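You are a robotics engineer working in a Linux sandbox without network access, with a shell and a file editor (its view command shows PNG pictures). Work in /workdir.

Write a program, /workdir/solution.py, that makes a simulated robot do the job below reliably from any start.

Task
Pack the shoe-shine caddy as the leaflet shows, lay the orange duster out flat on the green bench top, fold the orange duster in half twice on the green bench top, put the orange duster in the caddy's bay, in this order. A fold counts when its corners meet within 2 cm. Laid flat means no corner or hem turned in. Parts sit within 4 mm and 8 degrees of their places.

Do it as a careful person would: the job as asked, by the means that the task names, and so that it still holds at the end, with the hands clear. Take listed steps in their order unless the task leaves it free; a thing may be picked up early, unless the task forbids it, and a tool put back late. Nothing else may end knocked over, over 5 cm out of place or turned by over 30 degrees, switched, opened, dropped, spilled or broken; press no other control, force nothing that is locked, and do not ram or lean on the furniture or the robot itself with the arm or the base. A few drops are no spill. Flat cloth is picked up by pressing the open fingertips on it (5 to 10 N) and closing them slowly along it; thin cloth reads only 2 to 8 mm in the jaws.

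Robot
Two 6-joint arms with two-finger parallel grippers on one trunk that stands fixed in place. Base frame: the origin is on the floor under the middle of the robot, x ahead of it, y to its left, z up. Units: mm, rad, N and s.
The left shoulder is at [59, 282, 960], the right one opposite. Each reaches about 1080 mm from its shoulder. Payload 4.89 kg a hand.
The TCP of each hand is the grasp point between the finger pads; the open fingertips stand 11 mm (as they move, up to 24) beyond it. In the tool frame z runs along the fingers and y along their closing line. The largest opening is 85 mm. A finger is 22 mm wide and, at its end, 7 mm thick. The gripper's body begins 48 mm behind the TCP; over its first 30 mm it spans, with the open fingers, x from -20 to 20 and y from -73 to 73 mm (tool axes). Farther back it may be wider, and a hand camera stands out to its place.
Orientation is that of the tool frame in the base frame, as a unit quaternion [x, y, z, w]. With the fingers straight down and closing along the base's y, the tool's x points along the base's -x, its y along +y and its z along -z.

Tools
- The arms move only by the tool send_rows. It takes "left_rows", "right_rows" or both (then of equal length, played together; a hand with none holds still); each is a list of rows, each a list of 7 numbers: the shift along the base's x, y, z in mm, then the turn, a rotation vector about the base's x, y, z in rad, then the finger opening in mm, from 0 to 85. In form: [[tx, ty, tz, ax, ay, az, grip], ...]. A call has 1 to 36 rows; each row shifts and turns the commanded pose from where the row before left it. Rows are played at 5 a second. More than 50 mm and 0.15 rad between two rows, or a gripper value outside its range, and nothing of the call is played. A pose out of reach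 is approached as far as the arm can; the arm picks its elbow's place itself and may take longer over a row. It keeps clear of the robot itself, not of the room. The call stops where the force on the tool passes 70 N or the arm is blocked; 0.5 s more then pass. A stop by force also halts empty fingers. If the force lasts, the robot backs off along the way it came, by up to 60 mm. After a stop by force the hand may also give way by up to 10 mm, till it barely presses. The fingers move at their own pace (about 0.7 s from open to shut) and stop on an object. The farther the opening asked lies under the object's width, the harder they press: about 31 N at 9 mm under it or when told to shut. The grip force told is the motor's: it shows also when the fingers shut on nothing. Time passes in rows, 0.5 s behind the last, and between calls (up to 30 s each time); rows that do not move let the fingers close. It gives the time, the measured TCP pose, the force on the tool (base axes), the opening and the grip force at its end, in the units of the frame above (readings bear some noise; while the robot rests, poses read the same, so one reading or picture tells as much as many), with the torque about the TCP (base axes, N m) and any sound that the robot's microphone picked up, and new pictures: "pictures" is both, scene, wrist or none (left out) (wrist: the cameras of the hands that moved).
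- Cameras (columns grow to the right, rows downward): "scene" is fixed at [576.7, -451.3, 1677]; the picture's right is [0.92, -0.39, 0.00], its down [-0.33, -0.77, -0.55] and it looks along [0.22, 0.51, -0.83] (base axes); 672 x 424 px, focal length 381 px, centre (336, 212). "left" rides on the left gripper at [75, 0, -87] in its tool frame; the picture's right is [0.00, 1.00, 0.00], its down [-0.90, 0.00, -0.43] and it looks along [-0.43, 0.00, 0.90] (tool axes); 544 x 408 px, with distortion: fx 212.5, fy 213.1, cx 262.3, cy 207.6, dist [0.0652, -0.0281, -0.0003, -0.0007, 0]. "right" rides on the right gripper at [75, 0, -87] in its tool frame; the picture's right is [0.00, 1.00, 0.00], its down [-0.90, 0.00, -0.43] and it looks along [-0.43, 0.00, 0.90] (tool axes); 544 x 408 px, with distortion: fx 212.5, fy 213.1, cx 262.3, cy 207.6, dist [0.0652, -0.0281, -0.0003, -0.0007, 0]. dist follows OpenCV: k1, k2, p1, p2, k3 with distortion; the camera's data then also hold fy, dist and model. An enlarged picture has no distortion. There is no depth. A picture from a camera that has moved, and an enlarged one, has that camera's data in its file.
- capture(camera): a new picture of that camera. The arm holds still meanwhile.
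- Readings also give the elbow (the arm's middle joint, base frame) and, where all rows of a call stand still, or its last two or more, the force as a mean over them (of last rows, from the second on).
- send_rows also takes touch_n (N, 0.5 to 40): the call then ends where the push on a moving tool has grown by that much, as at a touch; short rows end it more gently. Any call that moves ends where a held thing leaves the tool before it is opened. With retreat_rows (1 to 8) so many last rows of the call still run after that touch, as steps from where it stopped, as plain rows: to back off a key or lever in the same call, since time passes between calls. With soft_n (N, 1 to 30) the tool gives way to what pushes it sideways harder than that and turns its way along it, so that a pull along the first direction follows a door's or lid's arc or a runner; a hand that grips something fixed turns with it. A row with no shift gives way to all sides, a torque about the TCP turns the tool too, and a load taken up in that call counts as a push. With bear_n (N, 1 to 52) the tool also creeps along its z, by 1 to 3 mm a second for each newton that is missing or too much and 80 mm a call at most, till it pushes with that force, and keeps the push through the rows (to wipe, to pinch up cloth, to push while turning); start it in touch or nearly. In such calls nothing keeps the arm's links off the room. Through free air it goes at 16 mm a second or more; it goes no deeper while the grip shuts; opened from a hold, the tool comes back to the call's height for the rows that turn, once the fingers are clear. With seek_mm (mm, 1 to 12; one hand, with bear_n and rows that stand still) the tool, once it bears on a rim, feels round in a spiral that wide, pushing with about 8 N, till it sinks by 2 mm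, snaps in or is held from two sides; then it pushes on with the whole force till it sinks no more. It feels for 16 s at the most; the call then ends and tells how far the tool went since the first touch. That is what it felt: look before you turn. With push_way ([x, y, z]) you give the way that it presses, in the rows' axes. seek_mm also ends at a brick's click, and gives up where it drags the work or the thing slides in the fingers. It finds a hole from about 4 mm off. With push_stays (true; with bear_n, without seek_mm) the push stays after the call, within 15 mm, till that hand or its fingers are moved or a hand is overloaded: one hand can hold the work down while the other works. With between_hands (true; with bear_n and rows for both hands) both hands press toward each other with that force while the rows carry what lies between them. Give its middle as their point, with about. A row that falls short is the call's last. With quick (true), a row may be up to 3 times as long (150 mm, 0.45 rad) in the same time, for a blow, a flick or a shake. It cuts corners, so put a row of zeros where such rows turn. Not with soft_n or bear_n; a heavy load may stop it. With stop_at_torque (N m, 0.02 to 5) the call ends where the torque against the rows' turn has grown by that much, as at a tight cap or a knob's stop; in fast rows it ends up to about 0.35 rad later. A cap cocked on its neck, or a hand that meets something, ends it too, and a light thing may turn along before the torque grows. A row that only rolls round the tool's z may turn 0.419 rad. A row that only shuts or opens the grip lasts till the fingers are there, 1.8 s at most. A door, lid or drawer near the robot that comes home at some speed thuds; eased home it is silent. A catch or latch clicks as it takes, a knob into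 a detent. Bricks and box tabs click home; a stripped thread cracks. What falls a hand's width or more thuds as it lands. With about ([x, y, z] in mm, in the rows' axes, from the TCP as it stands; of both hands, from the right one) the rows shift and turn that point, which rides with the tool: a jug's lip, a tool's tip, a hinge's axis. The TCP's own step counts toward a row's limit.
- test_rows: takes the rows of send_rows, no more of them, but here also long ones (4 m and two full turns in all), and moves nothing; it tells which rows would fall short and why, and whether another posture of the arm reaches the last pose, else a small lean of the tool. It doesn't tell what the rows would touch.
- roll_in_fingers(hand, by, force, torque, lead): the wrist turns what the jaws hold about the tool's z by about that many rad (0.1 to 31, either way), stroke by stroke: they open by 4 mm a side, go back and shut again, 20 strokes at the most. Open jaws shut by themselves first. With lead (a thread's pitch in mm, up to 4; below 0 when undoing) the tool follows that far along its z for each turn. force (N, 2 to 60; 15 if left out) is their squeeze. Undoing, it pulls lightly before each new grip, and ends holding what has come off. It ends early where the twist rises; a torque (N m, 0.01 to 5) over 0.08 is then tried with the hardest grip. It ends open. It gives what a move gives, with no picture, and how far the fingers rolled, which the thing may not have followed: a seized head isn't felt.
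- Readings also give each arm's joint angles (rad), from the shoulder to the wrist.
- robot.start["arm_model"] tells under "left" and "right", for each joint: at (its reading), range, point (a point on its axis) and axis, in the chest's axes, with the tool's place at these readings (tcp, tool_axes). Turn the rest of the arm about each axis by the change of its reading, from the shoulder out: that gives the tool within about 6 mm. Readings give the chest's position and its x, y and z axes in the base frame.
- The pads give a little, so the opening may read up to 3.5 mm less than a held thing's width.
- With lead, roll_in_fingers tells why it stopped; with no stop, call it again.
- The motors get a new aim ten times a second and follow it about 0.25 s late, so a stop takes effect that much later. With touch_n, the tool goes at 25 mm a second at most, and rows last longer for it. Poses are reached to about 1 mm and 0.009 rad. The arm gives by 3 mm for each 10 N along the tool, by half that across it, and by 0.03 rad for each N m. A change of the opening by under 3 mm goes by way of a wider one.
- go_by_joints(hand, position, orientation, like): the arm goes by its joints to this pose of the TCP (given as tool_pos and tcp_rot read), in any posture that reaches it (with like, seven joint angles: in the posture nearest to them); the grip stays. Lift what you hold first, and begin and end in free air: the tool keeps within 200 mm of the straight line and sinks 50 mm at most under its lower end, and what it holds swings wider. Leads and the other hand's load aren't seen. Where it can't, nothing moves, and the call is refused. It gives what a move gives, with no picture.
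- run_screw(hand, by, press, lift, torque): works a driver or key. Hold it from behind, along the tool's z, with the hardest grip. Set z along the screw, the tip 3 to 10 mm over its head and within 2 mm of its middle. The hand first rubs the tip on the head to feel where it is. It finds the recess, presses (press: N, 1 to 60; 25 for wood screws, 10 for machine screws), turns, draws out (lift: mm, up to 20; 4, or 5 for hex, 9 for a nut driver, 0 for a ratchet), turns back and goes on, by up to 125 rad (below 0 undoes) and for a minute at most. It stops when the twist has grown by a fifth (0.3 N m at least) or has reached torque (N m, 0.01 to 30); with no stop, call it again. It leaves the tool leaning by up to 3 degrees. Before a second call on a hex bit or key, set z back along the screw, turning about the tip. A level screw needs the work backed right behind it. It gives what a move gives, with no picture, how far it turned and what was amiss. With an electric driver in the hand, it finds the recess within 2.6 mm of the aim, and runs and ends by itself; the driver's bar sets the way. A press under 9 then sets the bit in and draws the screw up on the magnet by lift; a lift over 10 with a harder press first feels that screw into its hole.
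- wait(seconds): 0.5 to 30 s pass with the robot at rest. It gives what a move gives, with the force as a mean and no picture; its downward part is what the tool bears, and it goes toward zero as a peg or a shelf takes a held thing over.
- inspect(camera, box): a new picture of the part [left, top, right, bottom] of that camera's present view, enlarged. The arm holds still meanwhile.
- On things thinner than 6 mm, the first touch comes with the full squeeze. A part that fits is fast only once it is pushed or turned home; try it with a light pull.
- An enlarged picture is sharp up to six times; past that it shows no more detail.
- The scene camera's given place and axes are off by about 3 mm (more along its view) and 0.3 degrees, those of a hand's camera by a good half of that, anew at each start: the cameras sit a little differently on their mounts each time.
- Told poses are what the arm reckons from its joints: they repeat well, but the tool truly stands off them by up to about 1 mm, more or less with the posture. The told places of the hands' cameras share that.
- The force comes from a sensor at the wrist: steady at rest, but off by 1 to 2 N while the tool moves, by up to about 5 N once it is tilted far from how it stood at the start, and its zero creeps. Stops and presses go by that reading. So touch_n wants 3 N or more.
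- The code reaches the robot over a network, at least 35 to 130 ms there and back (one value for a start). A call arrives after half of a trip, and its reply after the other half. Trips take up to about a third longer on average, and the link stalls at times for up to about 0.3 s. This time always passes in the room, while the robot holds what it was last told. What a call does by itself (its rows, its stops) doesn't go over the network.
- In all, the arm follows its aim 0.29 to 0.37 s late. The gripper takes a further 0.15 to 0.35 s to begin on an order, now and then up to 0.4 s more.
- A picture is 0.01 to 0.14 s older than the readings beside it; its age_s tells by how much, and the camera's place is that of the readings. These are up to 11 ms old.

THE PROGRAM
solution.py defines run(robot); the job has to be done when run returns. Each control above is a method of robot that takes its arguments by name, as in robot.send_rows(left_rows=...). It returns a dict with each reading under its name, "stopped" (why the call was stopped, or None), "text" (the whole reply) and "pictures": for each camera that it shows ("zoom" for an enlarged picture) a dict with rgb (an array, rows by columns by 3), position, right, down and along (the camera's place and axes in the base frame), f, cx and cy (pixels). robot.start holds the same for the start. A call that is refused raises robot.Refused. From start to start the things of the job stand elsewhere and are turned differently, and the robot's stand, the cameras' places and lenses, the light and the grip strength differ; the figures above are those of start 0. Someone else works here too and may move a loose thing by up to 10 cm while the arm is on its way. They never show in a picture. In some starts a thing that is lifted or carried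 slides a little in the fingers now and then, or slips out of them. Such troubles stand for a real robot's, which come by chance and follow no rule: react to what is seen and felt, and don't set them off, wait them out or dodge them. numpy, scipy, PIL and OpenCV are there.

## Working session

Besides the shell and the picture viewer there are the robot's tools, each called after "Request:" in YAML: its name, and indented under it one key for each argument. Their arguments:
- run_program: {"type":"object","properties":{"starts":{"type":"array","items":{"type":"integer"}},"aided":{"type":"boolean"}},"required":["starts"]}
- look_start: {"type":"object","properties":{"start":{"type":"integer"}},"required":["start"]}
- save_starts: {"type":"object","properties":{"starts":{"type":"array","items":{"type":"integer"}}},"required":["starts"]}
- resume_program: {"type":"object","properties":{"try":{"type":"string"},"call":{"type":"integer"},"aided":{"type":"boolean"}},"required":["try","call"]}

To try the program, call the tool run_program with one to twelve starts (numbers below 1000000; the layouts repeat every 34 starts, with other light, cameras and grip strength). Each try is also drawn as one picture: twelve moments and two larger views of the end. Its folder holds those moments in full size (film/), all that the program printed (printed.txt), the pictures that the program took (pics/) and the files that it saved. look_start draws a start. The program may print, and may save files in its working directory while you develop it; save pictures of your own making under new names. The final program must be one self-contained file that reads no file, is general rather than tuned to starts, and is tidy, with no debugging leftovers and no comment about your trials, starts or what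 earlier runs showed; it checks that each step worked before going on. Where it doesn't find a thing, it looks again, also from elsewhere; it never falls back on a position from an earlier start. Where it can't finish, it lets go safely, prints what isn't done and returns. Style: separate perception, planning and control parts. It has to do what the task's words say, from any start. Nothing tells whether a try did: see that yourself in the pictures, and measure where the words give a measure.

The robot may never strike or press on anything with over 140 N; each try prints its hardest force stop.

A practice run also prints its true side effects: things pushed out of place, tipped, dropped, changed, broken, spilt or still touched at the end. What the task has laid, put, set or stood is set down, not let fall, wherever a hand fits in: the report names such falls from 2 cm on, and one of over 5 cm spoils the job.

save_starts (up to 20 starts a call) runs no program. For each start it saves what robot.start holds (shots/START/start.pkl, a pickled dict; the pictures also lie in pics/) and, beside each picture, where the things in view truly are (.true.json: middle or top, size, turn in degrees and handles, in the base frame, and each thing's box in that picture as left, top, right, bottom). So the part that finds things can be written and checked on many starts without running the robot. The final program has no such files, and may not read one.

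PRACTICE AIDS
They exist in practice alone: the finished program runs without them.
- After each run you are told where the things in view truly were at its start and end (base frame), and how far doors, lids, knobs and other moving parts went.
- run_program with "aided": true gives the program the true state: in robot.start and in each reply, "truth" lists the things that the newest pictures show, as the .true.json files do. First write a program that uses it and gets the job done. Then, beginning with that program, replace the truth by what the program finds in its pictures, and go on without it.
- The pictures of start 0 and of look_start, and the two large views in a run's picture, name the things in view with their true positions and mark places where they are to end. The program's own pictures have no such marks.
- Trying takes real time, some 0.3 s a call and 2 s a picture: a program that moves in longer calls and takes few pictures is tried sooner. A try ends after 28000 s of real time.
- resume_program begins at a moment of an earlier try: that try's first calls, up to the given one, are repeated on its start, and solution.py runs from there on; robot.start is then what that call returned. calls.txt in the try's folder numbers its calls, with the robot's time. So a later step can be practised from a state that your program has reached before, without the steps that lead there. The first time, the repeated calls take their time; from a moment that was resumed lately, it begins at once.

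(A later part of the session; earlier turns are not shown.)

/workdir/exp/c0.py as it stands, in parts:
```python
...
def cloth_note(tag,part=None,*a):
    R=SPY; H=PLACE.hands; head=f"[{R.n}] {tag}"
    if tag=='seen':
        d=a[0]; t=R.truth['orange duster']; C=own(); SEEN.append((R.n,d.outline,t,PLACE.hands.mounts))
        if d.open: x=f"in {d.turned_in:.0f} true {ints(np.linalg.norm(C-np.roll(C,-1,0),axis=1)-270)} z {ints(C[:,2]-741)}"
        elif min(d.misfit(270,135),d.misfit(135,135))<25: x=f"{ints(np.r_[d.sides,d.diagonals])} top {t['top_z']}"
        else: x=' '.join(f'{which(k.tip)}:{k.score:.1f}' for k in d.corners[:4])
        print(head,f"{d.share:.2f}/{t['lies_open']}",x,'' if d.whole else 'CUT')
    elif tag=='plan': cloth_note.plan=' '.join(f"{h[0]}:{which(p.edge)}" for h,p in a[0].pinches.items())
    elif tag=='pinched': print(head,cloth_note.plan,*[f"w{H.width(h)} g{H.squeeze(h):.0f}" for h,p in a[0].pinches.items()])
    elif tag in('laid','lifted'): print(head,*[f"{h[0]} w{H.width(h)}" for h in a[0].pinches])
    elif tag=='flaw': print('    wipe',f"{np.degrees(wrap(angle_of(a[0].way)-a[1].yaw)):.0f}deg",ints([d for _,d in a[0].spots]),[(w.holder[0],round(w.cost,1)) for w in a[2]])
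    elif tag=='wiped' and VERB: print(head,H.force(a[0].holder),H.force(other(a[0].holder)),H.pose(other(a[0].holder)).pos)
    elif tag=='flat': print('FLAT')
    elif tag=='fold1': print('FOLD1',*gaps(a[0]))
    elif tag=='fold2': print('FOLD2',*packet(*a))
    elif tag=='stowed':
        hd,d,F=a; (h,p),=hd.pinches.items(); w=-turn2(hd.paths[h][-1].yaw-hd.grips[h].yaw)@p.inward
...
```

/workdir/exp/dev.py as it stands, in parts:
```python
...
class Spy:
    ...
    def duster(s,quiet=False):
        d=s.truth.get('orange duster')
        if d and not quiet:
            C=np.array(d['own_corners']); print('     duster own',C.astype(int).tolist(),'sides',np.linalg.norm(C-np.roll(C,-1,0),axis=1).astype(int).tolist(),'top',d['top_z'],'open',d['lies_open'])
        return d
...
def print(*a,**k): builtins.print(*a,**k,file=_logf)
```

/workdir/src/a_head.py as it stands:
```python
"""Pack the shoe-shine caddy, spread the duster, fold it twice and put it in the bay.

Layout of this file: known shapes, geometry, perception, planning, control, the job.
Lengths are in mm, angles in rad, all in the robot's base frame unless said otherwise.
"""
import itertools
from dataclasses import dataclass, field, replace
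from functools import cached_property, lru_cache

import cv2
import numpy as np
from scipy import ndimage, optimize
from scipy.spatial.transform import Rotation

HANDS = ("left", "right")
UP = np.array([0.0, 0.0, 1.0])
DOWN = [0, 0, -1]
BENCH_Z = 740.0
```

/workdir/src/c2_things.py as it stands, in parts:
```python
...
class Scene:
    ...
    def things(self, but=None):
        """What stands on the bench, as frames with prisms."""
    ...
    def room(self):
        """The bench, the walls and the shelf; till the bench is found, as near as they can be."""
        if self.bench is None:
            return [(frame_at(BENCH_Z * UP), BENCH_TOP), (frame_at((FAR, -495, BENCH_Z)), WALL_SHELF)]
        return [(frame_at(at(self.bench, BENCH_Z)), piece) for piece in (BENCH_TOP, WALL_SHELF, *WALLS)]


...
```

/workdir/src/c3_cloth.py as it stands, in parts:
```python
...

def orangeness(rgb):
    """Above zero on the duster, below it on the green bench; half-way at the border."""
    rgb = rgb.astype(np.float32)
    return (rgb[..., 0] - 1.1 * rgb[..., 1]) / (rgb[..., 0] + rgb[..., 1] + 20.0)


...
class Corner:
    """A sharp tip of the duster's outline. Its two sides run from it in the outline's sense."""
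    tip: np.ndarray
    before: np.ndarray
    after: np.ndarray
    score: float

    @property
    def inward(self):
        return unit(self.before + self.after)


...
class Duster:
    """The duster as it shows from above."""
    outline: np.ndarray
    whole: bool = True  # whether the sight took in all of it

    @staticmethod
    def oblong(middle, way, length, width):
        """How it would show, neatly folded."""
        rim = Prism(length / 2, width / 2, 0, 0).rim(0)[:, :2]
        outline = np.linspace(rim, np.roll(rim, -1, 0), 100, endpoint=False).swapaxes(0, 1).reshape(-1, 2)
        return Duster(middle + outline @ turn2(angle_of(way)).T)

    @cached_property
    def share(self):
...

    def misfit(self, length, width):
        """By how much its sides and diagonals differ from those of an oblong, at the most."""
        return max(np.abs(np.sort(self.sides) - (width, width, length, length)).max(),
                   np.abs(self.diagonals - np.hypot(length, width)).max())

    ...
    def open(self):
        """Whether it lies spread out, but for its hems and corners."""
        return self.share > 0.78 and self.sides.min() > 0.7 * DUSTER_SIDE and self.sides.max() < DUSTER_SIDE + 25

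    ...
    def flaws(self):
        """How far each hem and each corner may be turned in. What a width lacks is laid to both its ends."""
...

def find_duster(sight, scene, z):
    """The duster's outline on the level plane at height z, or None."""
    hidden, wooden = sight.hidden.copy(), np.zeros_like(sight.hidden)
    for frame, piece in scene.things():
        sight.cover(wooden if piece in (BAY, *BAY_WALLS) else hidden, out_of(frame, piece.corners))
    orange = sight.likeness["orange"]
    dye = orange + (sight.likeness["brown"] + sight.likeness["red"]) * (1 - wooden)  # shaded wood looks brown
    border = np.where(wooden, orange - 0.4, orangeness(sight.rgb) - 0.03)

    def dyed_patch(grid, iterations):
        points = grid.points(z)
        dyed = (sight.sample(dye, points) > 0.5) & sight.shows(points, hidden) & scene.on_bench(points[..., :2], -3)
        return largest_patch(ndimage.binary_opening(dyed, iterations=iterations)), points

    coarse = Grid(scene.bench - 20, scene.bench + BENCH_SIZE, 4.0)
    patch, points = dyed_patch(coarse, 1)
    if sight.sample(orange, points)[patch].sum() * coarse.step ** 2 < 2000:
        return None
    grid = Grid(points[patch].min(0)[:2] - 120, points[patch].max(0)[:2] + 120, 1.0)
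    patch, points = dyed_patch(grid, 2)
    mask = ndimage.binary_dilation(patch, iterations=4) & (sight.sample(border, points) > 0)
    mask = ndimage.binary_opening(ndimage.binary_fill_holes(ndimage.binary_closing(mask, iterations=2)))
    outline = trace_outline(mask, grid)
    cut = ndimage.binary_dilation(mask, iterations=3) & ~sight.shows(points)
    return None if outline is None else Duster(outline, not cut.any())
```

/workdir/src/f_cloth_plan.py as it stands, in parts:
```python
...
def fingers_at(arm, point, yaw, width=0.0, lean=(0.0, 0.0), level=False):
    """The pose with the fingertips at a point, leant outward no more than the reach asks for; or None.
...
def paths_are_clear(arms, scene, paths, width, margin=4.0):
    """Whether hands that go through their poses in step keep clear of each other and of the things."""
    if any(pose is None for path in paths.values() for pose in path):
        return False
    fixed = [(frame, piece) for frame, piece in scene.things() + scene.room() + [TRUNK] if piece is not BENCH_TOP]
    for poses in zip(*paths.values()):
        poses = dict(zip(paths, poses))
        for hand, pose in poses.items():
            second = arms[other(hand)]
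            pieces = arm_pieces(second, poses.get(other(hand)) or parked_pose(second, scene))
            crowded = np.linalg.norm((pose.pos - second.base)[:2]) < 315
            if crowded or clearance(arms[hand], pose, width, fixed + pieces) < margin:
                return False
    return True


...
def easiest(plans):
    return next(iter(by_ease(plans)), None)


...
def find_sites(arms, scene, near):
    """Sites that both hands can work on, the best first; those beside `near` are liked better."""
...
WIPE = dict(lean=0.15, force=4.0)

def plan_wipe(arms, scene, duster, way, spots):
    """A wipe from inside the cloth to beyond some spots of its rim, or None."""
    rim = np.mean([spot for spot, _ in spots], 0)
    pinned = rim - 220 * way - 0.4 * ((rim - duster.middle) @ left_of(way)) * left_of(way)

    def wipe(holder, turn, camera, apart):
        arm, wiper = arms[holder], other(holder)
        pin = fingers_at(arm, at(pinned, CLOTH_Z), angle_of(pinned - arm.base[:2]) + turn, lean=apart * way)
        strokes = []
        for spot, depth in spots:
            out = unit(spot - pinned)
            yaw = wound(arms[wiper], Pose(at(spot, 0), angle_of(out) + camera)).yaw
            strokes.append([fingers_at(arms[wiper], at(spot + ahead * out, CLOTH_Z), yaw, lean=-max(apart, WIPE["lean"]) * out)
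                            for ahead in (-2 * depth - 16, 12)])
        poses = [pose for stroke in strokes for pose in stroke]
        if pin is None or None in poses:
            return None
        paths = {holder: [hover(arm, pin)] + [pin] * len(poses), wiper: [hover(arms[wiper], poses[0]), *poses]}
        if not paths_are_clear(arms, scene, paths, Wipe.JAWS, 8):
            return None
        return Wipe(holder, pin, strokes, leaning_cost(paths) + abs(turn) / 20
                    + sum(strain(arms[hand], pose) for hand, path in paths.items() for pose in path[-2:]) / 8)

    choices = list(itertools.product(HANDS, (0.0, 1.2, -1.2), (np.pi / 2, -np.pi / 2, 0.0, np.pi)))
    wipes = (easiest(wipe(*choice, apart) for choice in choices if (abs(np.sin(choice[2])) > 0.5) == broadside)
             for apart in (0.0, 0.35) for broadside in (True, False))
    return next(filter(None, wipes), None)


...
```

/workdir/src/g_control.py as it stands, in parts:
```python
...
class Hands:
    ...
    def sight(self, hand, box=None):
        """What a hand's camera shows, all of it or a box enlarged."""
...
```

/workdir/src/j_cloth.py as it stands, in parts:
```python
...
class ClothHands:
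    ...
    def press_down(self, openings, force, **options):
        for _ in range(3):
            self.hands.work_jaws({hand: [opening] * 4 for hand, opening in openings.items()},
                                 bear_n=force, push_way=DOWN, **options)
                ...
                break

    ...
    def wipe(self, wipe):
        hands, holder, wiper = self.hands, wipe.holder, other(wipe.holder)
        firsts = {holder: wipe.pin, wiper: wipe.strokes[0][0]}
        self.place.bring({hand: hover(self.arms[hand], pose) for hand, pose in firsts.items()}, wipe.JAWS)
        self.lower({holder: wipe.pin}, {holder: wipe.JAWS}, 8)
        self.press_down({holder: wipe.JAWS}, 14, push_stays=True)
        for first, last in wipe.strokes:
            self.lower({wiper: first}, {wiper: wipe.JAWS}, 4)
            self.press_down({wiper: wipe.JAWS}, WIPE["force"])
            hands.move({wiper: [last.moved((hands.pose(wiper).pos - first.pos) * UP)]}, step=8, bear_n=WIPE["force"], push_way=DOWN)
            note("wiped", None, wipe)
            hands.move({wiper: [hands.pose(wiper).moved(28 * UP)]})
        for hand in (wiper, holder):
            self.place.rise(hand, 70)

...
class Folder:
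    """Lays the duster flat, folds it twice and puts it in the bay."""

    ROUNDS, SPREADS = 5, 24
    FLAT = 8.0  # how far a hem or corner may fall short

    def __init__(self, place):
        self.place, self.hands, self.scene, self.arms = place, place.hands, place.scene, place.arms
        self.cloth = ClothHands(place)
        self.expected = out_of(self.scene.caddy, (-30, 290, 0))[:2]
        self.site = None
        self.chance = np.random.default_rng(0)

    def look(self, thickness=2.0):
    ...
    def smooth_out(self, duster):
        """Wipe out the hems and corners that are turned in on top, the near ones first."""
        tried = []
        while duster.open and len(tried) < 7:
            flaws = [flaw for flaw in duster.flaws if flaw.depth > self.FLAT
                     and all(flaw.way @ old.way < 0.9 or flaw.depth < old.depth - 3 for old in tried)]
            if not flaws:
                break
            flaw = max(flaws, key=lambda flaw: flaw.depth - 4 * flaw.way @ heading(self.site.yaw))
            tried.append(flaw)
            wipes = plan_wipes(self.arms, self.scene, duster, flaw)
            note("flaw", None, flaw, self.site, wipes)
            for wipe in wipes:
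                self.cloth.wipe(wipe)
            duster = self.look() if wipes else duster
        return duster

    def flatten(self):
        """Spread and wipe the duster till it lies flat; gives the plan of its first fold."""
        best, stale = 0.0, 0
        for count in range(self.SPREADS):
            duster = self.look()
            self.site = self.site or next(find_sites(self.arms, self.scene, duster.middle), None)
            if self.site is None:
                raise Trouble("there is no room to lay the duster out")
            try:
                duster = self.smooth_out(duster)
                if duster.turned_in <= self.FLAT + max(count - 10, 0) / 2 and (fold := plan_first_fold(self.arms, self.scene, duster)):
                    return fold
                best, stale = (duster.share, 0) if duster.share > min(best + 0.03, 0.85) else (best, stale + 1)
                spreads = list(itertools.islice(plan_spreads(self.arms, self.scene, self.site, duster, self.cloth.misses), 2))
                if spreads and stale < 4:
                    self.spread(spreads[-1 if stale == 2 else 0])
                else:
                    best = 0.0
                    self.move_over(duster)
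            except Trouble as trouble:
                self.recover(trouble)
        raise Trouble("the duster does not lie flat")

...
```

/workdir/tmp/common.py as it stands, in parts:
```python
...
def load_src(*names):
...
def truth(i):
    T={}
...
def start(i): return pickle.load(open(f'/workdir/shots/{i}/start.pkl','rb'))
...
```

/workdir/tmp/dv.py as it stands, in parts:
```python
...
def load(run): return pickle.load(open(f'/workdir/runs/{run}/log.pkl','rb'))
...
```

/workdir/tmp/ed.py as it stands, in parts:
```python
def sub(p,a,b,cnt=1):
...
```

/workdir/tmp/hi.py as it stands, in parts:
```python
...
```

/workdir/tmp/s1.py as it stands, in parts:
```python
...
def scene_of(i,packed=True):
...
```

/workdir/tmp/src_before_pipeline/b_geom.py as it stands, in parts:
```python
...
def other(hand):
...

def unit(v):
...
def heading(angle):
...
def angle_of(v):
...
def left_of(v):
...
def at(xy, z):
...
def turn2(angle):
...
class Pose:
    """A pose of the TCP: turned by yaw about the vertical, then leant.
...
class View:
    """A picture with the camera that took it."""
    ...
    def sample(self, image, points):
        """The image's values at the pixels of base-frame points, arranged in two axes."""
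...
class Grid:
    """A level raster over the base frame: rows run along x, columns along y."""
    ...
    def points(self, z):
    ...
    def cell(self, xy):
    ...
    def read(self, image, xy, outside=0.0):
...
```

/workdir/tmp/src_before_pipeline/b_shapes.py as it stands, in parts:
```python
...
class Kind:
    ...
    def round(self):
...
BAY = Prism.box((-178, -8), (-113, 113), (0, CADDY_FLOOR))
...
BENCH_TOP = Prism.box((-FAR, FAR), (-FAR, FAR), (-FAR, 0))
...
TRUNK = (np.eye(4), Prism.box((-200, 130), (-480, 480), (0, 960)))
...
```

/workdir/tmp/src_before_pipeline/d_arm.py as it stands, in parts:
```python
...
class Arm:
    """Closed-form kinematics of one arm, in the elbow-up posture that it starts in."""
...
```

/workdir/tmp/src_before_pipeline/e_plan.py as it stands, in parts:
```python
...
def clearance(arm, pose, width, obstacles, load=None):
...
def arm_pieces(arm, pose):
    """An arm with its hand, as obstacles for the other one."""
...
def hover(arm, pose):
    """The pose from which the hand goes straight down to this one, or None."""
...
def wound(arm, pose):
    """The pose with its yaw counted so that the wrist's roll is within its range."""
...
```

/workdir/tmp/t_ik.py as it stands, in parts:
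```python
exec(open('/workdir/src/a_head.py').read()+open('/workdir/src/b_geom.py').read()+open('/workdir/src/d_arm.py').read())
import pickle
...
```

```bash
        print('STOWED',*packet(w,left_of(w)),'wall',ints(BAY.side_distance(into(F.scene.caddy,np.c_[d.outline,0*d.outline[:,0]])).max()),'turn',ints(np.degrees(wrap(d.yaws[0]-yaw_of(F.scene.caddy),np.pi/2))))
        tip=d.tips[(d.tips@w).argmax()]; inw=unit(d.tips.mean(0)-tip)
        F.place.travel(h,hd.paths[h][-1].moved(70*UP),8.); F.cloth.pat(h,[tip+x*inw for x in (45,28,12)],757); F.look(8); print('PAT',*packet(w,left_of(w)))
note=cloth_note
E
cat > /workdir/exp/v.py <<'E'
def vary():
    OPT.update(unpinch=bool(START%2)); WIPE.update(lean=[0.,.25][START//2%2]); Folder.ROUNDS=2; Folder.SPREADS=10; print(OPT,WIPE)
def cloth(place): Folder(place).finish()
E
cat > /workdir/exp/x1.py <<'E'
def experiment(robot):
    F=resume(robot,f'062_start{START}'); F.expected=F.site.middle; Folder.ROUNDS=1; Folder.SPREADS=3; F.finish()
E
cd /workdir; sed -i 's/F.last_seen/F.expected/' exp/rs.py; python3 - <<'E'
s=open('/workdir/exp/rs.py').read(); s=s[:s.index('def packet(')]; open('/workdir/exp/rs.py','w').write(s)
E
./mk.sh exp/c0.py exp/rs.py exp/x1.py
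cat > tmp/s7.py <<'E'
from s1 import *
for i in map(int,sys.argv[1:]):
    sc=scene_of(i); s=start(i); arms={h:Arm(s,h) for h in HANDS}; t0=time.time()
    dd={**truth(i),**truth(i+34)}['orange duster']; c=np.array(dd['centre'][:2]); site=next(find_sites(arms,sc,c)); t1=time.time()
    d=Duster.oblong(site.middle,heading(site.yaw),270,270); out=f'{i} {site.middle} {site.yaw} '
    f=plan_first_fold(arms,sc,d); t2=time.time(); out+=f'fold {f and f.way} {t2-t1:.0f}s '
    if f: out+=str([(list(g.grips),round(g.cost,1)) for g in plan_second_folds(arms,sc,Duster.oblong(site.middle,f.way,135,270),f.way)])
    ws=[]; t2=time.time()
    for k in range(8):
        w=heading(site.yaw+k*np.pi/4)
        spots=[(site.middle+191*w,15.)] if k%2 else [(site.middle+135*w+y*left_of(w),30.) for y in (-117,-39,39,117)]
        ws.append(''.join(x.holder[0] for x in plan_wipes(arms,sc,d,Flaw(w,15,spots))) or '-')
    out+=f' wipes {ws} {time.time()-t2:.0f}s'
    bay=out_of(sc.caddy,at(BAY.middle,0))[:2]
    out+=' moves '+str([bool(plan_move(arms,sc,site,Pinch(p,np.array([0,1.]),50.,z=sc.floor_at(p)+2))) for p in (c,bay)])
    print(out,flush=True)
E
cd tmp; (timeout 500 python3 s7.py 0 1 2 3 4 5 6 > o1.txt 2>&1 &  timeout 500 python3 s7.py 7 8 9 10 11 12 13 > o2.txt 2>&1; wait); cat o1.txt o2.txt
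```

```text
built
0 [ 835. -260.] 0.25 fold [0.97 0.25] 1s [(['right'], np.float64(0.6))] wipes ['lllr', '-', 'r', 'r', 'r', '-', 'lll', 'l'] 3s moves [True, False]
1 [560. 340.] -0.25 fold [-0.97  0.25] 1s [(['left'], np.float64(0.6)), (['left'], np.float64(0.6))] wipes ['r', 'r', 'r', 'r', 'r', 'l', 'l', 'l'] 1s moves [True, False]
2 [810. 365.] -0.5 fold [-0.88  0.48] 1s [(['left'], np.float64(0.6)), (['left'], np.float64(0.7))] wipes ['r', 'r', 'r', '-', 'll', 'l', 'l', 'l'] 2s moves [True, False]
3 [635. 315.] -0.25 fold [ 0.97 -0.25] 1s [(['left'], np.float64(0.6)), (['left'], np.float64(0.6))] wipes ['r', 'r', 'r', 'r', 'r', 'l', 'l', 'l'] 1s moves [True, False]
4 [585. 365.] -0.25 fold [-0.97  0.25] 1s [(['left'], np.float64(0.6)), (['left'], np.float64(0.6))] wipes ['r', 'r', 'r', 'r', 'r', 'l', 'l', 'l'] 1s moves [True, False]
5 [760. 315.] -0.5 fold [ 0.88 -0.48] 0s [(['left'], np.float64(0.6)), (['left'], np.float64(0.6))] wipes ['lrrr', 'r', 'r', 'r', 'r', 'l', 'l', 'l'] 2s moves [True, False]
6 [510. 390.] -0.25 fold [ 0.97 -0.25] 0s [(['left'], np.float64(0.6)), (['left'], np.float64(0.6))] wipes ['lllr', 'r', 'r', 'r', 'l', '-', 'l', 'l'] 3s moves [True, False]
7 [710. 315.] -0.5 fold [ 0.88 -0.48] 0s [(['left'], np.float64(0.6)), (['left'], np.float64(0.6))] wipes ['r', 'r', 'r', 'r', 'r', 'l', 'l', 'l'] 1s moves [True, False]
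8 [ 785. -260.] 0.25 fold [-0.97 -0.25] 1s [(['right'], np.float64(0.6))] wipes ['llrr', 'r', 'r', 'r', 'llrr', 'r', 'lll', 'l'] 3s moves [True, False]
9 [535. 365.] -0.25 fold [-0.97  0.25] 1s [(['left'], np.float64(0.6)), (['left'], np.float64(0.6))] wipes ['r', 'r', 'r', 'r', 'l', 'l', 'l', 'l'] 1s moves [True, False]
10 [710. 365.] -0.5 fold [-0.88  0.48] 0s [(['left'], np.float64(0.6)), (['left'], np.float64(0.6))] wipes ['r', 'r', 'r', 'r', 'r', 'l', 'l', 'l'] 2s moves [True, False]
11 [835. 240.] -0.25 fold [ 0.97 -0.25] 1s [(['left'], np.float64(0.6)), (['left'], np.float64(0.6))] wipes ['lrrr', 'r', 'r', 'r', 'l', 'l', 'l', 'l'] 2s moves [True, False]
12 [460. 390.] 0.0 fold [1. 0.] 1s [(['left'], np.float64(0.6)), (['left'], np.float64(0.6))] wipes ['lllr', 'r', 'r', '-', '-', '-', 'l', 'l'] 3s moves [True, False]
13 [810. 390.] -0.5 fold [-0.88  0.48] 1s [(['left'], np.float64(0.6)), (['left'], np.float64(0.9))] wipes ['rr', '-', 'r', '-', 'll', 'l', 'l', '-'] 3s moves [True, False]
```

```bash
cd /workdir/tmp; python3 - <<'E'
from ed import *
f='src/f_cloth_plan.py'
sub(f,'if piece is not BENCH_TOP]','if piece not in (BENCH_TOP, BAY)]')
sub(f,'''def plan_wipe(arms, scene, duster, way, spots):
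    """A wipe from inside the cloth to beyond some spots of its rim, or None."""
    rim = np.mean([spot for spot, _ in spots], 0)
    pinned = rim - 220 * way - 0.4 * ((rim - duster.middle) @ left_of(way)) * left_of(way)

    def wipe(holder, turn, camera, apart):
''','''def plan_wipe(arms, scene, duster, way, spots):
    """A wipe from inside the cloth to beyond some spots of its rim, aslant if need be; or None."""
    rim = np.mean([spot for spot, _ in spots], 0)
    inside = rim - 0.4 * ((rim - duster.middle) @ left_of(way)) * left_of(way)

    def wipe(pinned, holder, turn, camera, apart):
''')
sub(f,'lean=apart * way)','lean=apart * unit(rim - pinned))')
sub(f,'''    choices = list(itertools.product(HANDS, (0.0, 1.2, -1.2), (np.pi / 2, -np.pi / 2, 0.0, np.pi)))
    wipes = (easiest(wipe(*choice, apart) for choice in choices if (abs(np.sin(choice[2])) > 0.5) == broadside)
             for apart in (0.0, 0.35) for broadside in (True, False))
''','''    pins = [inside - back * turn2(slant) @ way for slant in (0, 0.55, -0.55) for back in (220, 165)]
    wipes = (easiest(wipe(pinned, holder, turn, camera, apart)
                     for holder in HANDS for turn in (0.0, 1.2, -1.2) for camera in cameras)
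             for pinned in pins if duster.inset(pinned) > 20
             for apart in (0.0, 0.35) for cameras in ((np.pi / 2, -np.pi / 2), (0.0, np.pi)))
''')
sub('src/c3_cloth.py','''    def misfit(self''','''    def inset(self, point):
        """How far a point lies inside its outline."""
        return cv2.pointPolygonTest(self.outline.astype(np.float32), tuple(map(float, point)), True)

    def misfit(self''')
E
(timeout 500 python3 s7.py 0 2 6 14 15 16 > o1.txt 2>&1 &  timeout 500 python3 s7.py 12 13 17 18 19 > o2.txt 2>&1; wait); cat o1.txt o2.txt | sed 's/np.float64//g'; cd ..; ./mk.sh exp/c0.py exp/rs.py exp/x1.py; sed -n 58,64p runs/062_start6/calls.txt | cut -c1-100
```

```text
0 [ 835. -260.] 0.25 fold [0.97 0.25] 1s [(['right'], (0.6))] wipes ['l', 'r', 'r', 'r', 'r', '-', 'l', 'l'] 8s moves [True, True]
2 [810. 365.] -0.5 fold [-0.88  0.48] 1s [(['left'], (0.6)), (['left'], (0.7))] wipes ['r', 'r', 'r', 'r', 'r', 'l', 'l', 'l'] 3s moves [True, True]
6 [510. 390.] -0.25 fold [ 0.97 -0.25] 0s [(['left'], (0.6)), (['left'], (0.6))] wipes ['r', 'r', 'r', 'r', 'lr', '-', 'l', 'l'] 8s moves [True, True]
14 [760. 365.] -0.5 fold [-0.88  0.48] 1s [(['left'], (0.6)), (['left'], (0.6))] wipes ['r', 'r', 'r', 'r', 'r', 'l', 'l', 'r'] 2s moves [True, True]
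15 [810. 315.] -0.5 fold [ 0.88 -0.48] 1s [(['left'], (0.6)), (['left'], (0.9))] wipes ['r', 'r', 'r', 'r', 'r', 'l', 'l', 'r'] 2s moves [True, True]
16 [635. 315.] -0.25 fold [ 0.97 -0.25] 1s [(['left'], (0.6)), (['left'], (0.6))] wipes ['r', 'r', 'r', 'r', 'r', 'l', 'l', 'l'] 1s moves [True, True]
12 [460. 390.] 0.0 fold [1. 0.] 1s [(['left'], (0.6)), (['left'], (0.6))] wipes ['r', 'r', 'r', 'r', '-', '-', 'l', 'l'] 10s moves [True, True]
13 [810. 390.] -0.5 fold [-0.88  0.48] 1s [(['left'], (0.6)), (['left'], (0.9))] wipes ['r', 'r', 'r', 'r', 'r', 'l', 'l', 'r'] 6s moves [True, True]
17 [660. 415.] -0.5 fold [ 0.88 -0.48] 1s [(['left'], (0.6)), (['left'], (0.6))] wipes ['r', 'r', 'r', 'r', 'r', 'l', 'l', 'l'] 1s moves [True, True]
18 [810. 365.] -0.5 fold [-0.88  0.48] 1s [(['left'], (0.6)), (['left'], (0.7))] wipes ['r', 'r', 'r', 'r', 'r', 'l', 'l', 'l'] 3s moves [True, True]
19 [710. 365.] -0.5 fold [-0.88  0.48] 1s [(['left'], (0.6)), (['left'], (0.6))] wipes ['r', 'r', 'r', 'r', 'r', 'l', 'l', 'l'] 2s moves [True, True]
built
58 137.9 s send_rows
59 140.2 s send_rows
60 145.8 s send_rows
61 150.6 s send_rows
62 150.8 s inspect
63 156.6 s send_rows
64 157.5 s send_rows
```

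Request:
resume_program:
  try: "062_start6"
  call: 62
  aided: true

```text
start 6: the program ran to its end; ended at 652 s after 207 calls; force stops 2, the hardest at 70 N; side effects: none; picture: runs/063_start6/film.png
truly, at the start (base frame, mm): black wax tin middle [541.0, -407.0, 753.0], turned 0.0 degrees; brown wax tin middle [321.0, -197.0, 753.0], turned -96.0 degrees; cream wax tin middle [453.0, -200.0, 753.0], turned 91.0 degrees; black dauber middle [378.0, -348.0, 768.0], turned -117.0 degrees; brown dauber middle [462.0, -143.0, 768.0], turned 77.0 degrees; cream dauber middle [436.0, -319.0, 768.0], turned -95.0 degrees; red cream pot middle [378.0, -288.0, 763.0], turned 116.0 degrees; black buffing brush middle [673.0, -194.0, 758.0], turned -9.0 degrees; brown buffing brush middle [601.0, -296.0, 758.0], turned 10.0 degrees; orange duster middle [396.0, 398.0, 759.0], its own corners [[453.0, 488.0, 749.0], [436.0, 341.0, 742.0], [419.0, 346.0, 741.0], [330.0, 493.0, 741.0]], 26% lying open; green bench top top [580.0, 150.0, 740.0], turned -90.0 degrees; caddy's bay top [352.0, 40.0, 752.0], turned -90.0 degrees; leaflet middle [798.0, 157.0, 873.0], turned -91.0 degrees; shoe-shine caddy middle [445.0, 40.0, 758.0], turned -90.0 degrees
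truly, at the end (base frame, mm): cream wax tin middle [453.0, -200.0, 753.0], turned 91.0 degrees; brown dauber middle [462.0, -143.0, 768.0], turned 77.0 degrees; blue cream pot middle [248.0, -230.0, 763.0], turned 117.0 degrees; black buffing brush middle [673.0, -194.0, 758.0], turned -9.0 degrees; brown buffing brush middle [601.0, -296.0, 758.0], turned 10.0 degrees; orange duster middle [479.0, 397.0, 743.0], its own corners [[608.0, 500.0, 741.0], [391.0, 563.0, 756.0], [321.0, 297.0, 755.0], [515.0, 254.0, 741.0]], 90% lying open; green bench top top [580.0, 150.0, 740.0], turned -90.0 degrees; caddy's bay top [352.0, 40.0, 752.0], turned -90.0 degrees; shoe-shine caddy middle [445.0, 40.0, 758.0], turned -90.0 degrees
```

```bash
cd /workdir; cat runs/063_start6/dev.txt | cut -c1-150; cd tmp; python3 top.py 5 220 063_start6
```

```text
[2] seen 0.91/0.88 in 29 true [-49, 5, -66, -1] z [4, 7, 2, 2] 
    wipe 173deg [27, 29, 29, 34] [('r', np.float64(0.5))]
[11] wiped [-1.1 -0.2 13.6] [ 2.1 -0.8  3.6] [366.4 559.3 764.9]
[17] seen 1.00/0.97 in 12 true [-6, 3, -4, -10] z [1, 5, 2, 22] 
    wipe -143deg [12] []
[27] pinched l:1 r:2 w2.1 g7 w2.4 g14
[36] seen 0.94/0.92 in 21 true [-29, 3, -63, -2] z [0, 2, 11, 0] 
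    wipe 175deg [14, 18, 21, 26] [('r', np.float64(1.0))]
[46] wiped [-2.4 -1.1 14.4] [ 0.  -1.3  2.1] [377.7 565.  764.4]
[52] seen 0.92/0.89 in 21 true [-42, 3, -64, -6] z [0, 2, 11, 0] 
    wipe -6deg [26, 21, 21, 24] [('r', np.float64(0.2))]
[61] wiped [-3.  1. 13.] [-0.4  0.7  2.3] [592.3 228.8 763.2]
[66] wiped [-0.7  0.5 13.7] [-0.5 -0.5  1.6] [621.7 313.  763.4]
[71] wiped [ 2.1  1.7 14.3] [-8.5 -3.4  4.9] [648.6 392.5 764.4]
[76] wiped [ 1.9  1.3 14.8] [-3.  -2.1  5.2] [673.6 473.7 764. ]
[82] seen 0.83/0.81 in 46 true [-47, 1, -74, 1] z [0, 2, 10, 0] 
    wipe -112deg [5, 10] [('l', np.float64(0.0))]
[91] wiped [-3.6 -0.9 16.5] [-0.2  1.1  5.2] [383.1 271.3 765.3]
[96] wiped [ 0.6 -1.6  8.1] [0.6 2.6 3.1] [445.5 237.6 765. ]
[102] seen 0.86/0.84 in 40 true [-43, 2, -76, 5] z [0, 2, 9, 0] 
[109] pinched l:- r:- w3.5 g30 w2.8 g30
[120] seen 0.88/0.86 in 32 true [-55, 4, -87, -10] z [1, 0, 0, 2] 
    wipe 174deg [32, 31, 32, 46] [('r', np.float64(0.5))]
[129] wiped [-2.  -1.2 14.6] [ 2.  -0.5  2.8] [346.9 561.6 765.3]
[135] seen 0.87/0.85 in 31 true [-11, 4, -91, -3] z [10, 0, 0, 1] 
    wipe -9deg [46, 31, 22, 12] [('l', np.float64(1.3))]
      call 140 send_rows stopped in row 4 (left hand): the force on the tool passed its limit at 70 
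      call 141 send_rows stopped in row 3 (left hand): the force on the tool passed its limit at 70 
[145] wiped [0.3 0.  2. ] [-1.1  1.5  2.9] [578.9 208.5 764.2]
[150] wiped [ 2.4 -1.1  2.2] [-3.6  3.6  3.9] [597.6 291.7 765. ]
[155] wiped [ 3.9 -0.6  2.5] [-4.5  2.6  4.7] [616.2 367.7 767.1]
[160] wiped [11.6  1.1  0.1] [-14.8  -1.4   5. ] [615.1 448.9 768. ]
[166] seen 0.85/0.83 in 27 true [-1, -41, -90, -34] z [7, 0, 0, 1] 
    wipe 177deg [25, 51] []
    wipe -93deg [129, 20, 27, 36] [('l', np.float64(0.0)), ('l', np.float64(0.0))]
[175] wiped [-0.3 -0.1  8.9] [-0.2  2.8  4.3] [411.8 233.2 766.1]
[188] wiped [ 0.8 -2.3  6.4] [0.7 3.5 4. ] [493.9 207.1 765. ]
[194] seen 0.86/0.84 in 41 true [-68, 4, -89, -6] z [7, 0, 0, 4] 
[201] pinched l:1 r:2 w2.8 g15 w2.4 g21
GAVE UP the duster does not lie flat
real 788.2180361747742
```

View /workdir/tmp/a.png

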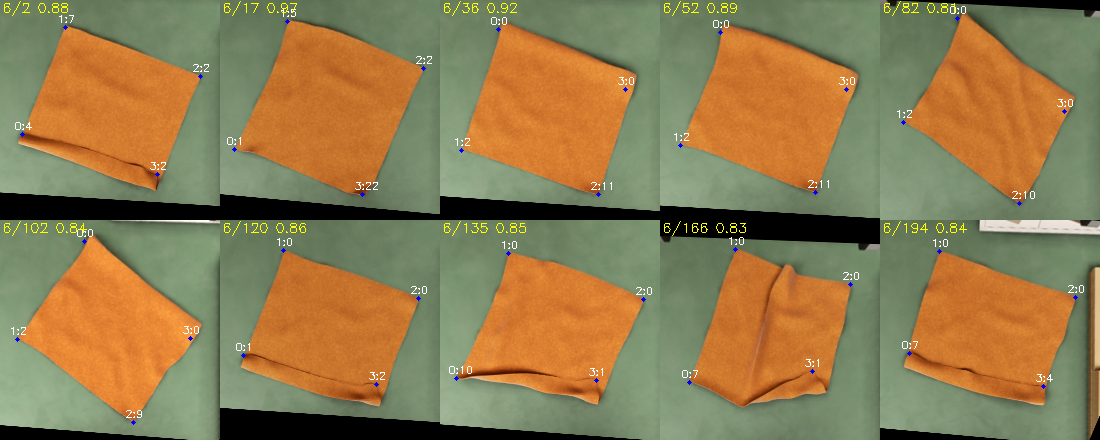

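```bash
cd /workdir/tmp; python3 hi.py 063_start6 136 145 | cut -c1-330; python3 - <<'E'
import pickle
H=pickle.load(open('/workdir/runs/063_start6/hist.pkl','rb'))
for n,name,k,r in H:
    if n in(140,141): print(r['text'][:900]); print(k)
E
```

```text
136 4.1s 10  |l z832.1 F[0, 0, 1] w2.4>3 g0 
137 5.7s 24  |r z829.9 F[0, 0, 1] w2.8>3 g0 
138 0.9s 1  |l z790.6 F[0, 0, 0] w2.4>3 g0 
139 1.6s 3 {'touch_n': 8} |l z768.7 F[0, 0, 0] w2.4>3 g0 
140 1.5s 4 {'bear_n': 14, 'push_stays': True} |l z765.8 F[0, 0, 1] w2.4>3 g0 in row 4 (left hand): the force on the tool passed i
141 1.1s 4 {'bear_n': 14, 'push_stays': True} |l z765.3 F[-1, 0, 5] w2.4>3 g0 in row 3 (left hand): the force on the tool passed i
142 1.1s 1  |r z791.1 F[0, 1, 1] w2.8>3 g0 
143 1.6s 3 {'touch_n': 4} |r z768.6 F[0, 1, 1] w2.8>3 g0 
144 1.6s 4 {'bear_n': 4.0} |r z766.1 F[1, 1, 5] w2.8>3 g0 
145 3.9s 16 {'bear_n': 4.0} |r z764.2 F[-1, 2, 3] w3.1>3 g0 
clock: 499.8
left_tool_pos: [394.0, 429.3, 765.8]
left_tcp_rot: [-0.012, 1.0, 0.003, 0.0]
left_force: [-0.1, 0.2, 0.8]
left_mean force: [-0.67, -0.13, 5.92]
left_ft_torque: [-0.03, 0.01, 0.0]
left_gripper_width: 2.4
left_gripper_force: 0.0
left_joint angles: [-0.436, 0.183, 0.0, 2.623, 2.81, 1.576, -0.412]
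left_elbow: [133.2, 446.1, 1378.2]
right_tool_pos: [500.1, 301.6, 830.0]
right_tcp_rot: [-0.339, 0.938, 0.069, -0.026]
right_force: [0.4, 0.4, 0.3]
right_mean force: [0.54, 0.69, 0.61]
right_ft_torque: [-0.04, 0.04, -0.01]
right_gripper_width: 2.8
right_gripper_force: 0.0
right_joint angles: [0.822, 0.983, 0.0, 0.922, 1.922, 1.426, 0.127]
right_elbow: [296.1, -155.8, 1195.8]
left joints allow a turn about the tool's z of: [2.618, -3.316]
chest position: [0.1, -0.0, 959.8]
chest axes: [[1.0, 0.0, -0.0001], [0.0, 1.0, 0.0], [0.0001, 0.0, 1.0]]
stops so far: 1, the hardest at 70 N
stopped
{'left_rows': [[0.0, 0.0, 0.0, 0.0, 0.0, 0.0, 3.0], [0.0, 0.0, 0.0, 0.0, 0.0, 0.0, 3.0], [0.0, 0.0, 0.0, 0.0, 0.0, 0.0, 3.0], [0.0, 0.0, 0.0, 0.0, 0.0, 0.0, 3.0]], 'bear_n': 14, 'push_way': [0, 0, -1], 'push_stays': True}
clock: 500.9
left_tool_pos: [394.7, 429.5, 765.3]
left_tcp_rot: [-0.012, 1.0, 0.003, 0.0]
left_force: [-0.9, 0.0, 5.4]
left_mean force: [-1.43, -0.55, 10.26]
left_ft_torque: [-0.01, 0.02, 0.0]
left_gripper_width: 2.4
left_gripper_force: 0.1
left_joint angles: [-0.436, 0.187, 0.0, 2.623, 2.813, 1.576, -0.41]
left_elbow: [135.0, 447.0, 1378.0]
right_tool_pos: [500.1, 301.4, 830.0]
right_tcp_rot: [-0.339, 0.938, 0.069, -0.026]
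right_force: [-0.3, -0.1, 0.6]
right_mean force: [-0.06, 0.29, 0.24]
right_ft_torque: [0.0, -0.05, -0.01]
right_gripper_width: 2.8
right_gripper_force: 0.1
right_joint angles: [0.822, 0.983, 0.0, 0.922, 1.922, 1.426, 0.127]
right_elbow: [296.1, -155.8, 1195.8]
left joints allow a turn about the tool's z of: [2.618, -3.316]
chest position: [-0.0, -0.0, 959.8]
chest axes: [[1.0, 0.0, 0.0], [0.0, 1.0, 0.0001], [0.0, -0.0001, 1.0]]
stops so far: 2, the hardest at 70 N
sto
{'left_rows': [[0.0, 0.0, 0.0, 0.0, 0.0, 0.0, 3.0], [0.0, 0.0, 0.0, 0.0, 0.0, 0.0, 3.0], [0.0, 0.0, 0.0, 0.0, 0.0, 0.0, 3.0], [0.0, 0.0, 0.0, 0.0, 0.0, 0.0, 3.0]], 'bear_n': 14, 'push_way': [0, 0, -1], 'push_stays': True}
```

```bash
cd /workdir/tmp; cat > s8.py <<'E'
from s1 import *
for i,k in ((6,5),(12,5),(12,4),(0,5)):
    sc=scene_of(i); s=start(i); arms={h:Arm(s,h) for h in HANDS}
    c=np.array({**truth(i),**truth(i+34)}['orange duster']['centre'][:2]); site=next(find_sites(arms,sc,c))
    w=heading(site.yaw+k*np.pi/4); rim=site.middle+(191 if k%2 else 135)*w; print(i,k,'rim',rim)
    for wiper in HANDS:
        holder=other(wiper)
        for cam in (np.pi/2,-np.pi/2,0,np.pi):
            yaw=wound(arms[wiper],Pose(at(rim,0),angle_of(w)+cam)).yaw
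            P=[fingers_at(arms[wiper],at(rim+a*w,742),yaw) for a in(-46,12)]
            if None in P: print('  ',wiper,cam,'unreach'); continue
            fixed=[(f,p) for f,p in sc.things()+sc.room()+[TRUNK] if p not in (BENCH_TOP,BAY)]
            out=[int(clearance(arms[wiper],P[1],3,fixed)),int(np.linalg.norm((P[1].pos-arms[holder].base)[:2]))]
            for sl in (0,.55,-.55):
                pin=rim-200*turn2(sl)@w; pp=fingers_at(arms[holder],at(pin,742),angle_of(pin-arms[holder].base[:2]))
                out.append(pp and [int(clearance(arms[wiper],p,3,arm_pieces(arms[holder],pp))) for p in P]+[int(clearance(arms[holder],pp,3,arm_pieces(arms[wiper],P[0])))])
            print('  ',wiper,round(cam,1),out)
E
python3 s8.py
```

```text
6 5 rim [345.73 292.55]
   left 1.6 [40, 758, [-95, 7, -107], [-221, -141, -221], [40, 40, 40]]
   left -1.6 [40, 758, [-95, 7, -107], [-221, -141, -221], [33, 40, 35]]
   left 0 [40, 758, [-95, 7, -107], [-221, -141, -221], [28, 40, 26]]
   left 3.1 [40, 758, [-95, 7, -107], [-221, -141, -221], [40, 40, 40]]
   right 1.6 [40, 306, [-94, 21, -89], [25, 40, 13], [-131, 17, -146]]
   right -1.6 [40, 306, [-94, 21, -89], [25, 40, 13], [-131, 17, -146]]
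   right 0 [40, 306, [-94, 21, -89], [25, 40, 13], [-131, 17, -146]]
   right 3.1 [40, 306, [-94, 21, -89], [25, 40, 13], [-131, 17, -146]]
12 5 rim [324.94 254.94]
   left 1.6 [40, 714, [-142, -20, -139], [-235, -72, -214], [27, 40, 40]]
   left -1.6 [40, 714, [-142, -20, -139], [-235, -72, -214], [13, 40, 14]]
   left 0 [40, 714, [-142, -20, -139], [-235, -72, -214], [27, 40, 27]]
   left 3.1 [40, 714, [-142, -20, -139], [-235, -72, -214], [27, 40, 40]]
   right 1.6 [40, 309, [-57, 40, -41], [40, 40, 40], [-124, 14, -112]]
   right -1.6 [40, 309, [-57, 40, -41], [40, 40, 40], [-124, 14, -112]]
   right 0 [40, 309, [-57, 40, -41], [27, 40, 32], [-124, 14, -112]]
   right 3.1 [40, 309, [-57, 40, -41], [40, 40, 40], [-124, 14, -112]]
12 4 rim [325. 390.]
   left 1.5707963267948966 unreach
   left -1.5707963267948966 unreach
   left 0 unreach
   left 3.141592653589793 unreach
   right 1.6 [40, 254, [-161, 7, -170], [-119, 10, -80], [-238, -177, -271]]
   right -1.6 [40, 254, [-161, 7, -170], [-119, 10, -80], [-238, -177, -271]]
   right 0 [40, 254, [-161, 7, -170], [-119, 10, -80], [-238, -177, -271]]
   right 3.1 [40, 254, [-161, 7, -170], [-119, 10, -80], [-238, -177, -271]]
0 5 rim [ 737.55 -424.27]
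   left 1.5707963267948966 unreach
   left -1.5707963267948966 unreach
   left 0 unreach
   left 3.141592653589793 unreach
   right 1.6 [40, 1086, [31, 40, 35], [40, 40, 40], None]
   right -1.6 [40, 1086, [31, 40, 35], [40, 40, 40], None]
   right 0 [40, 1086, [26, 40, 32], [40, 40, 40], None]
   right 3.1 [40, 1086, [40, 40, 40], [40, 40, 40], None]
```

```bash
cd /workdir/tmp; cat > f2.py <<'E'
from common import *
exec(load_src('a','b','c'))
def lines(v,o):
    g=Grid(o.min(0)-10,o.max(0)+10,1.0); rgb=v.sample(v.rgb,g.points(742)).astype(np.float32)
    L=cv2.GaussianBlur(np.log(rgb[...,0]+rgb[...,1]+10),(0,0),1.0)
    inside=np.zeros(g.shape,np.uint8); cv2.fillPoly(inside,[np.round(g.cell(o))[:,::-1].astype(np.int32)],1)
    core=ndimage.binary_erosion(inside,iterations=4)
    L=np.where(core,L,L[core].min())
    return g,(ndimage.grey_closing(L,11)-L)*core
rows=[];ims=[]
for r in sorted(glob.glob('/workdir/runs/06[23]_start*')):
    if r.endswith(('start0','start8','start1')): continue
    L={n:p for n,c,p,t in pickle.load(open(r+'/log.pkl','rb')) if c=='zoom'}
    for n,o,t,m in pickle.load(open(r+'/seen.pkl','rb')):
        d=Duster(o)
        if not d.open or d.turned_in<12: continue
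        v=View(L[n]); g,B=lines(v,o); C=np.array(t['own_corners'])
        if C[:,2].min()<738: continue
        for f in d.flaws[:4]:
            if f.depth<12: continue
            vals=[]
            for rim,dep in f.spots:
                P=rim-(dep+np.arange(3,dep+14))[:,None,None]*f.way+np.arange(-10,11,5)[:,None]*left_of(f.way)
                vals.append(np.median(g.read(B,P).max(0)))
            k=np.argsort(C[:,:2]@f.way)[2:]; ins=(o@f.way).max()-C[k,:2]@f.way
            j=k[np.argmax(ins)]; kind='flat' if ins.max()<16 else 'top' if C[j,2]>741.9 else 'under'
            rows.append((kind,np.mean(vals),np.max(vals),r[-10:],n,int(f.depth),int(ins.max())))
for kind in('top','under','flat'):
    R=sorted([x for x in rows if x[0]==kind],key=lambda x:x[1]); print(kind,len(R),' '.join(f'{x[1]*100:.0f}' for x in R)); print('   ',[(x[3][-3:],x[4],x[5],x[6]) for x in (R[:6] if kind=='top' else R[-8:])])
E
python3 f2.py
```

```text
top 53 3 3 3 3 3 3 16 17 17 19 20 21 22 23 25 26 28 29 29 29 31 32 32 33 37 37 38 39 41 42 42 43 44 45 46 46 47 49 50 53 55 56 57 58 59 65 66 69 73 74 78 78 85
    [('t10', 158, 13, 30), ('t10', 323, 29, 16), ('t10', 110, 19, 30), ('t10', 144, 15, 30), ('t10', 130, 18, 28), ('t10', 40, 21, 17)]
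under 39 2 2 2 2 2 2 2 2 2 2 3 3 3 3 3 3 3 3 3 3 3 3 3 3 3 4 4 4 4 4 4 4 4 4 4 4 4 4 5
    [('rt3', 467, 23, 42), ('rt3', 232, 64, 20), ('rt3', 458, 24, 41), ('rt3', 432, 42, 38), ('rt9', 197, 47, 24), ('rt9', 231, 45, 29), ('rt9', 223, 47, 29), ('rt9', 170, 46, 23)]
flat 68 2 2 2 3 3 3 3 3 3 3 3 3 3 3 3 3 3 3 3 3 3 3 3 3 3 3 4 4 4 4 4 4 4 4 4 4 4 4 4 4 4 4 4 4 4 4 4 4 4 4 4 4 4 4 4 4 4 4 5 5 5 5 5 5 6 15 15 35
    [('t10', 370, 15, 10), ('rt6', 125, 21, 5), ('rt9', 283, 39, 7), ('rt6', 156, 22, 5), ('t11', 41, 55, 0), ('rt6', 166, 26, 11), ('rt6', 298, 14, 12), ('rt7', 68, 19, 5)]
```

```bash
cd /workdir/tmp; python3 - <<'E'
from ed import *
f='src/c3_cloth.py'
sub(f,'''    whole: bool = True  # whether the sight took in all of it
''','''    whole: bool = True  # whether the sight took in all of it
    shadows: callable = None  # gives how dark the thin shadows on it are, at some points
''')
sub(f,'''    @property
    def turned_in(self):''','''    def flap_shows(self, flaw):
        """Whether something lies turned in on top there: its edge then casts a shadow."""
        aside = np.arange(-10, 11, 5)[:, None] * left_of(flaw.way)
        bands = (rim - (depth + np.arange(3, depth + 14))[:, None, None] * flaw.way + aside for rim, depth in flaw.spots)
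        return any(np.median(self.shadows(band).max(0)) > 0.1 for band in bands)

    @property
    def to_wipe(self):
        """The flaws that wiping may mend; what is tucked under has to be turned over first."""
        hems_flat = max(flaw.depth for flaw in self.flaws[:4]) <= FLAT
        return [flaw for flaw in self.flaws if flaw.depth > FLAT and (hems_flat or self.flap_shows(flaw))]

    @property
    def turned_in(self):''')
sub(f,'''def orangeness(rgb):''','''FLAT = 8.0  # how far a hem or corner of the flat duster may seem to fall short


def orangeness(rgb):''')
sub(f,'''def find_duster(''','''def thin_shadows(rgb, mask):
    """How much darker than its surroundings each pixel well inside a mask is."""
    light = cv2.GaussianBlur(np.log(rgb[..., :2].sum(2, dtype=np.float32) + 10), (0, 0), 1.0)
    core = ndimage.binary_erosion(mask, iterations=4)
    return (ndimage.grey_closing(light * core, 11) - light) * core


def find_duster(''')
sub(f,'''    return None if outline is None else Duster(outline, not cut.any())''','''    shadows = partial(grid.read, thin_shadows(sight.sample(sight.rgb, points), mask))
    return None if outline is None else Duster(outline, not cut.any(), shadows)''')
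sub('src/a_head.py','cached_property, lru_cache','cached_property, lru_cache, partial')
f='src/j_cloth.py'
sub(f,'''    FLAT = 8.0  # how far a hem or corner may fall short
''','')
sub(f,'''            flaws = [flaw for flaw in duster.flaws if flaw.depth > self.FLAT
                     and all(flaw.way @ old.way < 0.9 or flaw.depth < old.depth - 3 for old in tried)]''','''            flaws = [flaw for flaw in duster.to_wipe
                     if all(flaw.way @ old.way < 0.9 or flaw.depth < old.depth - 3 for old in tried)]''')
sub(f,'self.FLAT + max','FLAT + max')
sub(f,'''        self.press_down({holder: wipe.JAWS}, 14, push_stays=True)''','''        self.press_down({holder: wipe.JAWS}, 5)
        self.press_down({holder: wipe.JAWS}, 14, push_stays=True)''')
f='src/f_cloth_plan.py'
sub(f,'def wipe(pinned, holder, turn, camera, apart):','def wipe(pinned, holder, turn, camera, lean):')
sub(f,'lean=apart * unit(rim - pinned))','lean=max(lean, 0) * unit(rim - pinned))')
sub(f,'lean=-max(apart, WIPE["lean"]) * out)','lean=-lean * out)')
sub(f,'''    pins = [inside - back * turn2(slant) @ way for slant in (0, 0.55, -0.55) for back in (220, 165)]
    wipes = (easiest(wipe(pinned, holder, turn, camera, apart)''','''    pins = [inside - back * turn2(slant) @ way for slant in (0, 0.4, -0.4, 0.65, -0.65) for back in (220, 165)]
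    wipes = (easiest(wipe(pinned, holder, turn, camera, lean)''')
sub(f,'for apart in (0.0, 0.35) for cameras','for lean in (WIPE["lean"], 0.35, -0.15, -0.4) for cameras')
E
(timeout 500 python3 s7.py 0 6 9 > o1.txt 2>&1 &  timeout 500 python3 s7.py 12 13 1 > o2.txt 2>&1; wait); cat o1.txt o2.txt | sed 's/np.float64//g'; cd ..; sed -i 's/round(w.cost,1)) for w/len(w.strokes)) for w/' exp/c0.py; sed -i 's/lean=\[0.,.25\]/lean=[0.,.2]/' exp/v.py;  ./mk.sh exp/c0.py exp/v.py exp/c1.py
```

```text
0 [ 835. -260.] 0.25 fold [0.97 0.25] 1s [(['right'], (0.6))] wipes ['l', 'r', 'r', 'r', 'r', 'l', 'l', 'l'] 4s moves [True, True]
6 [510. 390.] -0.25 fold [ 0.97 -0.25] 0s [(['left'], (0.6)), (['left'], (0.6))] wipes ['r', 'r', 'r', 'r', 'll', '-', 'l', 'l'] 14s moves [True, True]
9 [535. 365.] -0.25 fold [-0.97  0.25] 1s [(['left'], (0.6)), (['left'], (0.6))] wipes ['r', 'r', 'r', 'r', 'l', 'l', 'l', 'l'] 1s moves [True, True]
12 [460. 390.] 0.0 fold [1. 0.] 0s [(['left'], (0.6)), (['left'], (0.6))] wipes ['r', 'r', 'r', 'r', 'rr', '-', 'l', 'l'] 16s moves [True, True]
13 [810. 390.] -0.5 fold [-0.88  0.48] 1s [(['left'], (0.6)), (['left'], (0.9))] wipes ['r', 'r', 'r', 'r', 'r', 'l', 'l', 'l'] 6s moves [True, True]
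1 [560. 340.] -0.25 fold [-0.97  0.25] 1s [(['left'], (0.6)), (['left'], (0.6))] wipes ['r', 'r', 'r', 'r', 'r', 'l', 'l', 'l'] 1s moves [True, True]
built
```

```bash
cd /workdir/tmp; cat > s8.py <<'E'
from s1 import *
for i,k in ((6,5),(12,5)):
    sc=scene_of(i); s=start(i); arms={h:Arm(s,h) for h in HANDS}
    c=np.array({**truth(i),**truth(i+34)}['orange duster']['centre'][:2]); site=next(find_sites(arms,sc,c))
    w=heading(site.yaw+k*np.pi/4); rim=site.middle+191*w; pin=rim-220*turn2(-.65)@w; out=unit(rim-pin); print(rim,pin)
    A=arms['left']; pp=fingers_at(arms['right'],at(pin,742),angle_of(pin-arms['right'].base[:2]))
    for cam in (np.pi/2,-np.pi/2):
      for lean in (0,-.15):
        yaw=wound(A,Pose(at(rim,0),angle_of(out)+cam)).yaw
        P=[fingers_at(A,at(rim+a*out,742),yaw,lean=-lean*out) for a in(-46,12)]
        print([p and (p.lean,bool(hover(A,p)),paths_are_clear(arms,sc,{'left':[p],'right':[pp]},3,8),int(clearance(A,p,3,arm_pieces(arms['right'],pp))),int(clearance(arms['right'],pp,3,arm_pieces(A,p))),int(clearance(arms['right'],pp,3,sc.things()))) for p in P])
E
python3 s8.py
```

```text
[345.73 292.55] [564.28 267.4 ]
[(array([0., 0.]), True, True, 40, 40, 40), (array([0., 0.]), True, True, 40, 40, 40)]
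[(array([-0.15,  0.02]), True, False, 23, -7, 40), (array([-0.15,  0.02]), True, True, 40, 40, 40)]
[(array([0., 0.]), True, True, 40, 40, 40), (array([0., 0.]), True, True, 40, 40, 40)]
[(array([-0.15,  0.02]), True, False, 23, -7, 40), (array([-0.15,  0.02]), True, True, 40, 40, 40)]
[324.94 254.94] [542.93 284.64]
[(array([ 0., -0.]), True, True, 25, 40, 40), (array([ 0., -0.]), True, True, 40, 40, 40)]
[(array([-0.15, -0.02]), True, False, -35, -41, 40), (array([-0.15, -0.02]), True, True, 40, 40, 40)]
[(array([ 0., -0.]), True, True, 25, 40, 40), (array([ 0., -0.]), True, True, 40, 40, 40)]
[(array([-0.15, -0.02]), True, False, -35, -41, 40), (array([-0.15, -0.02]), True, True, 40, 40, 40)]
```

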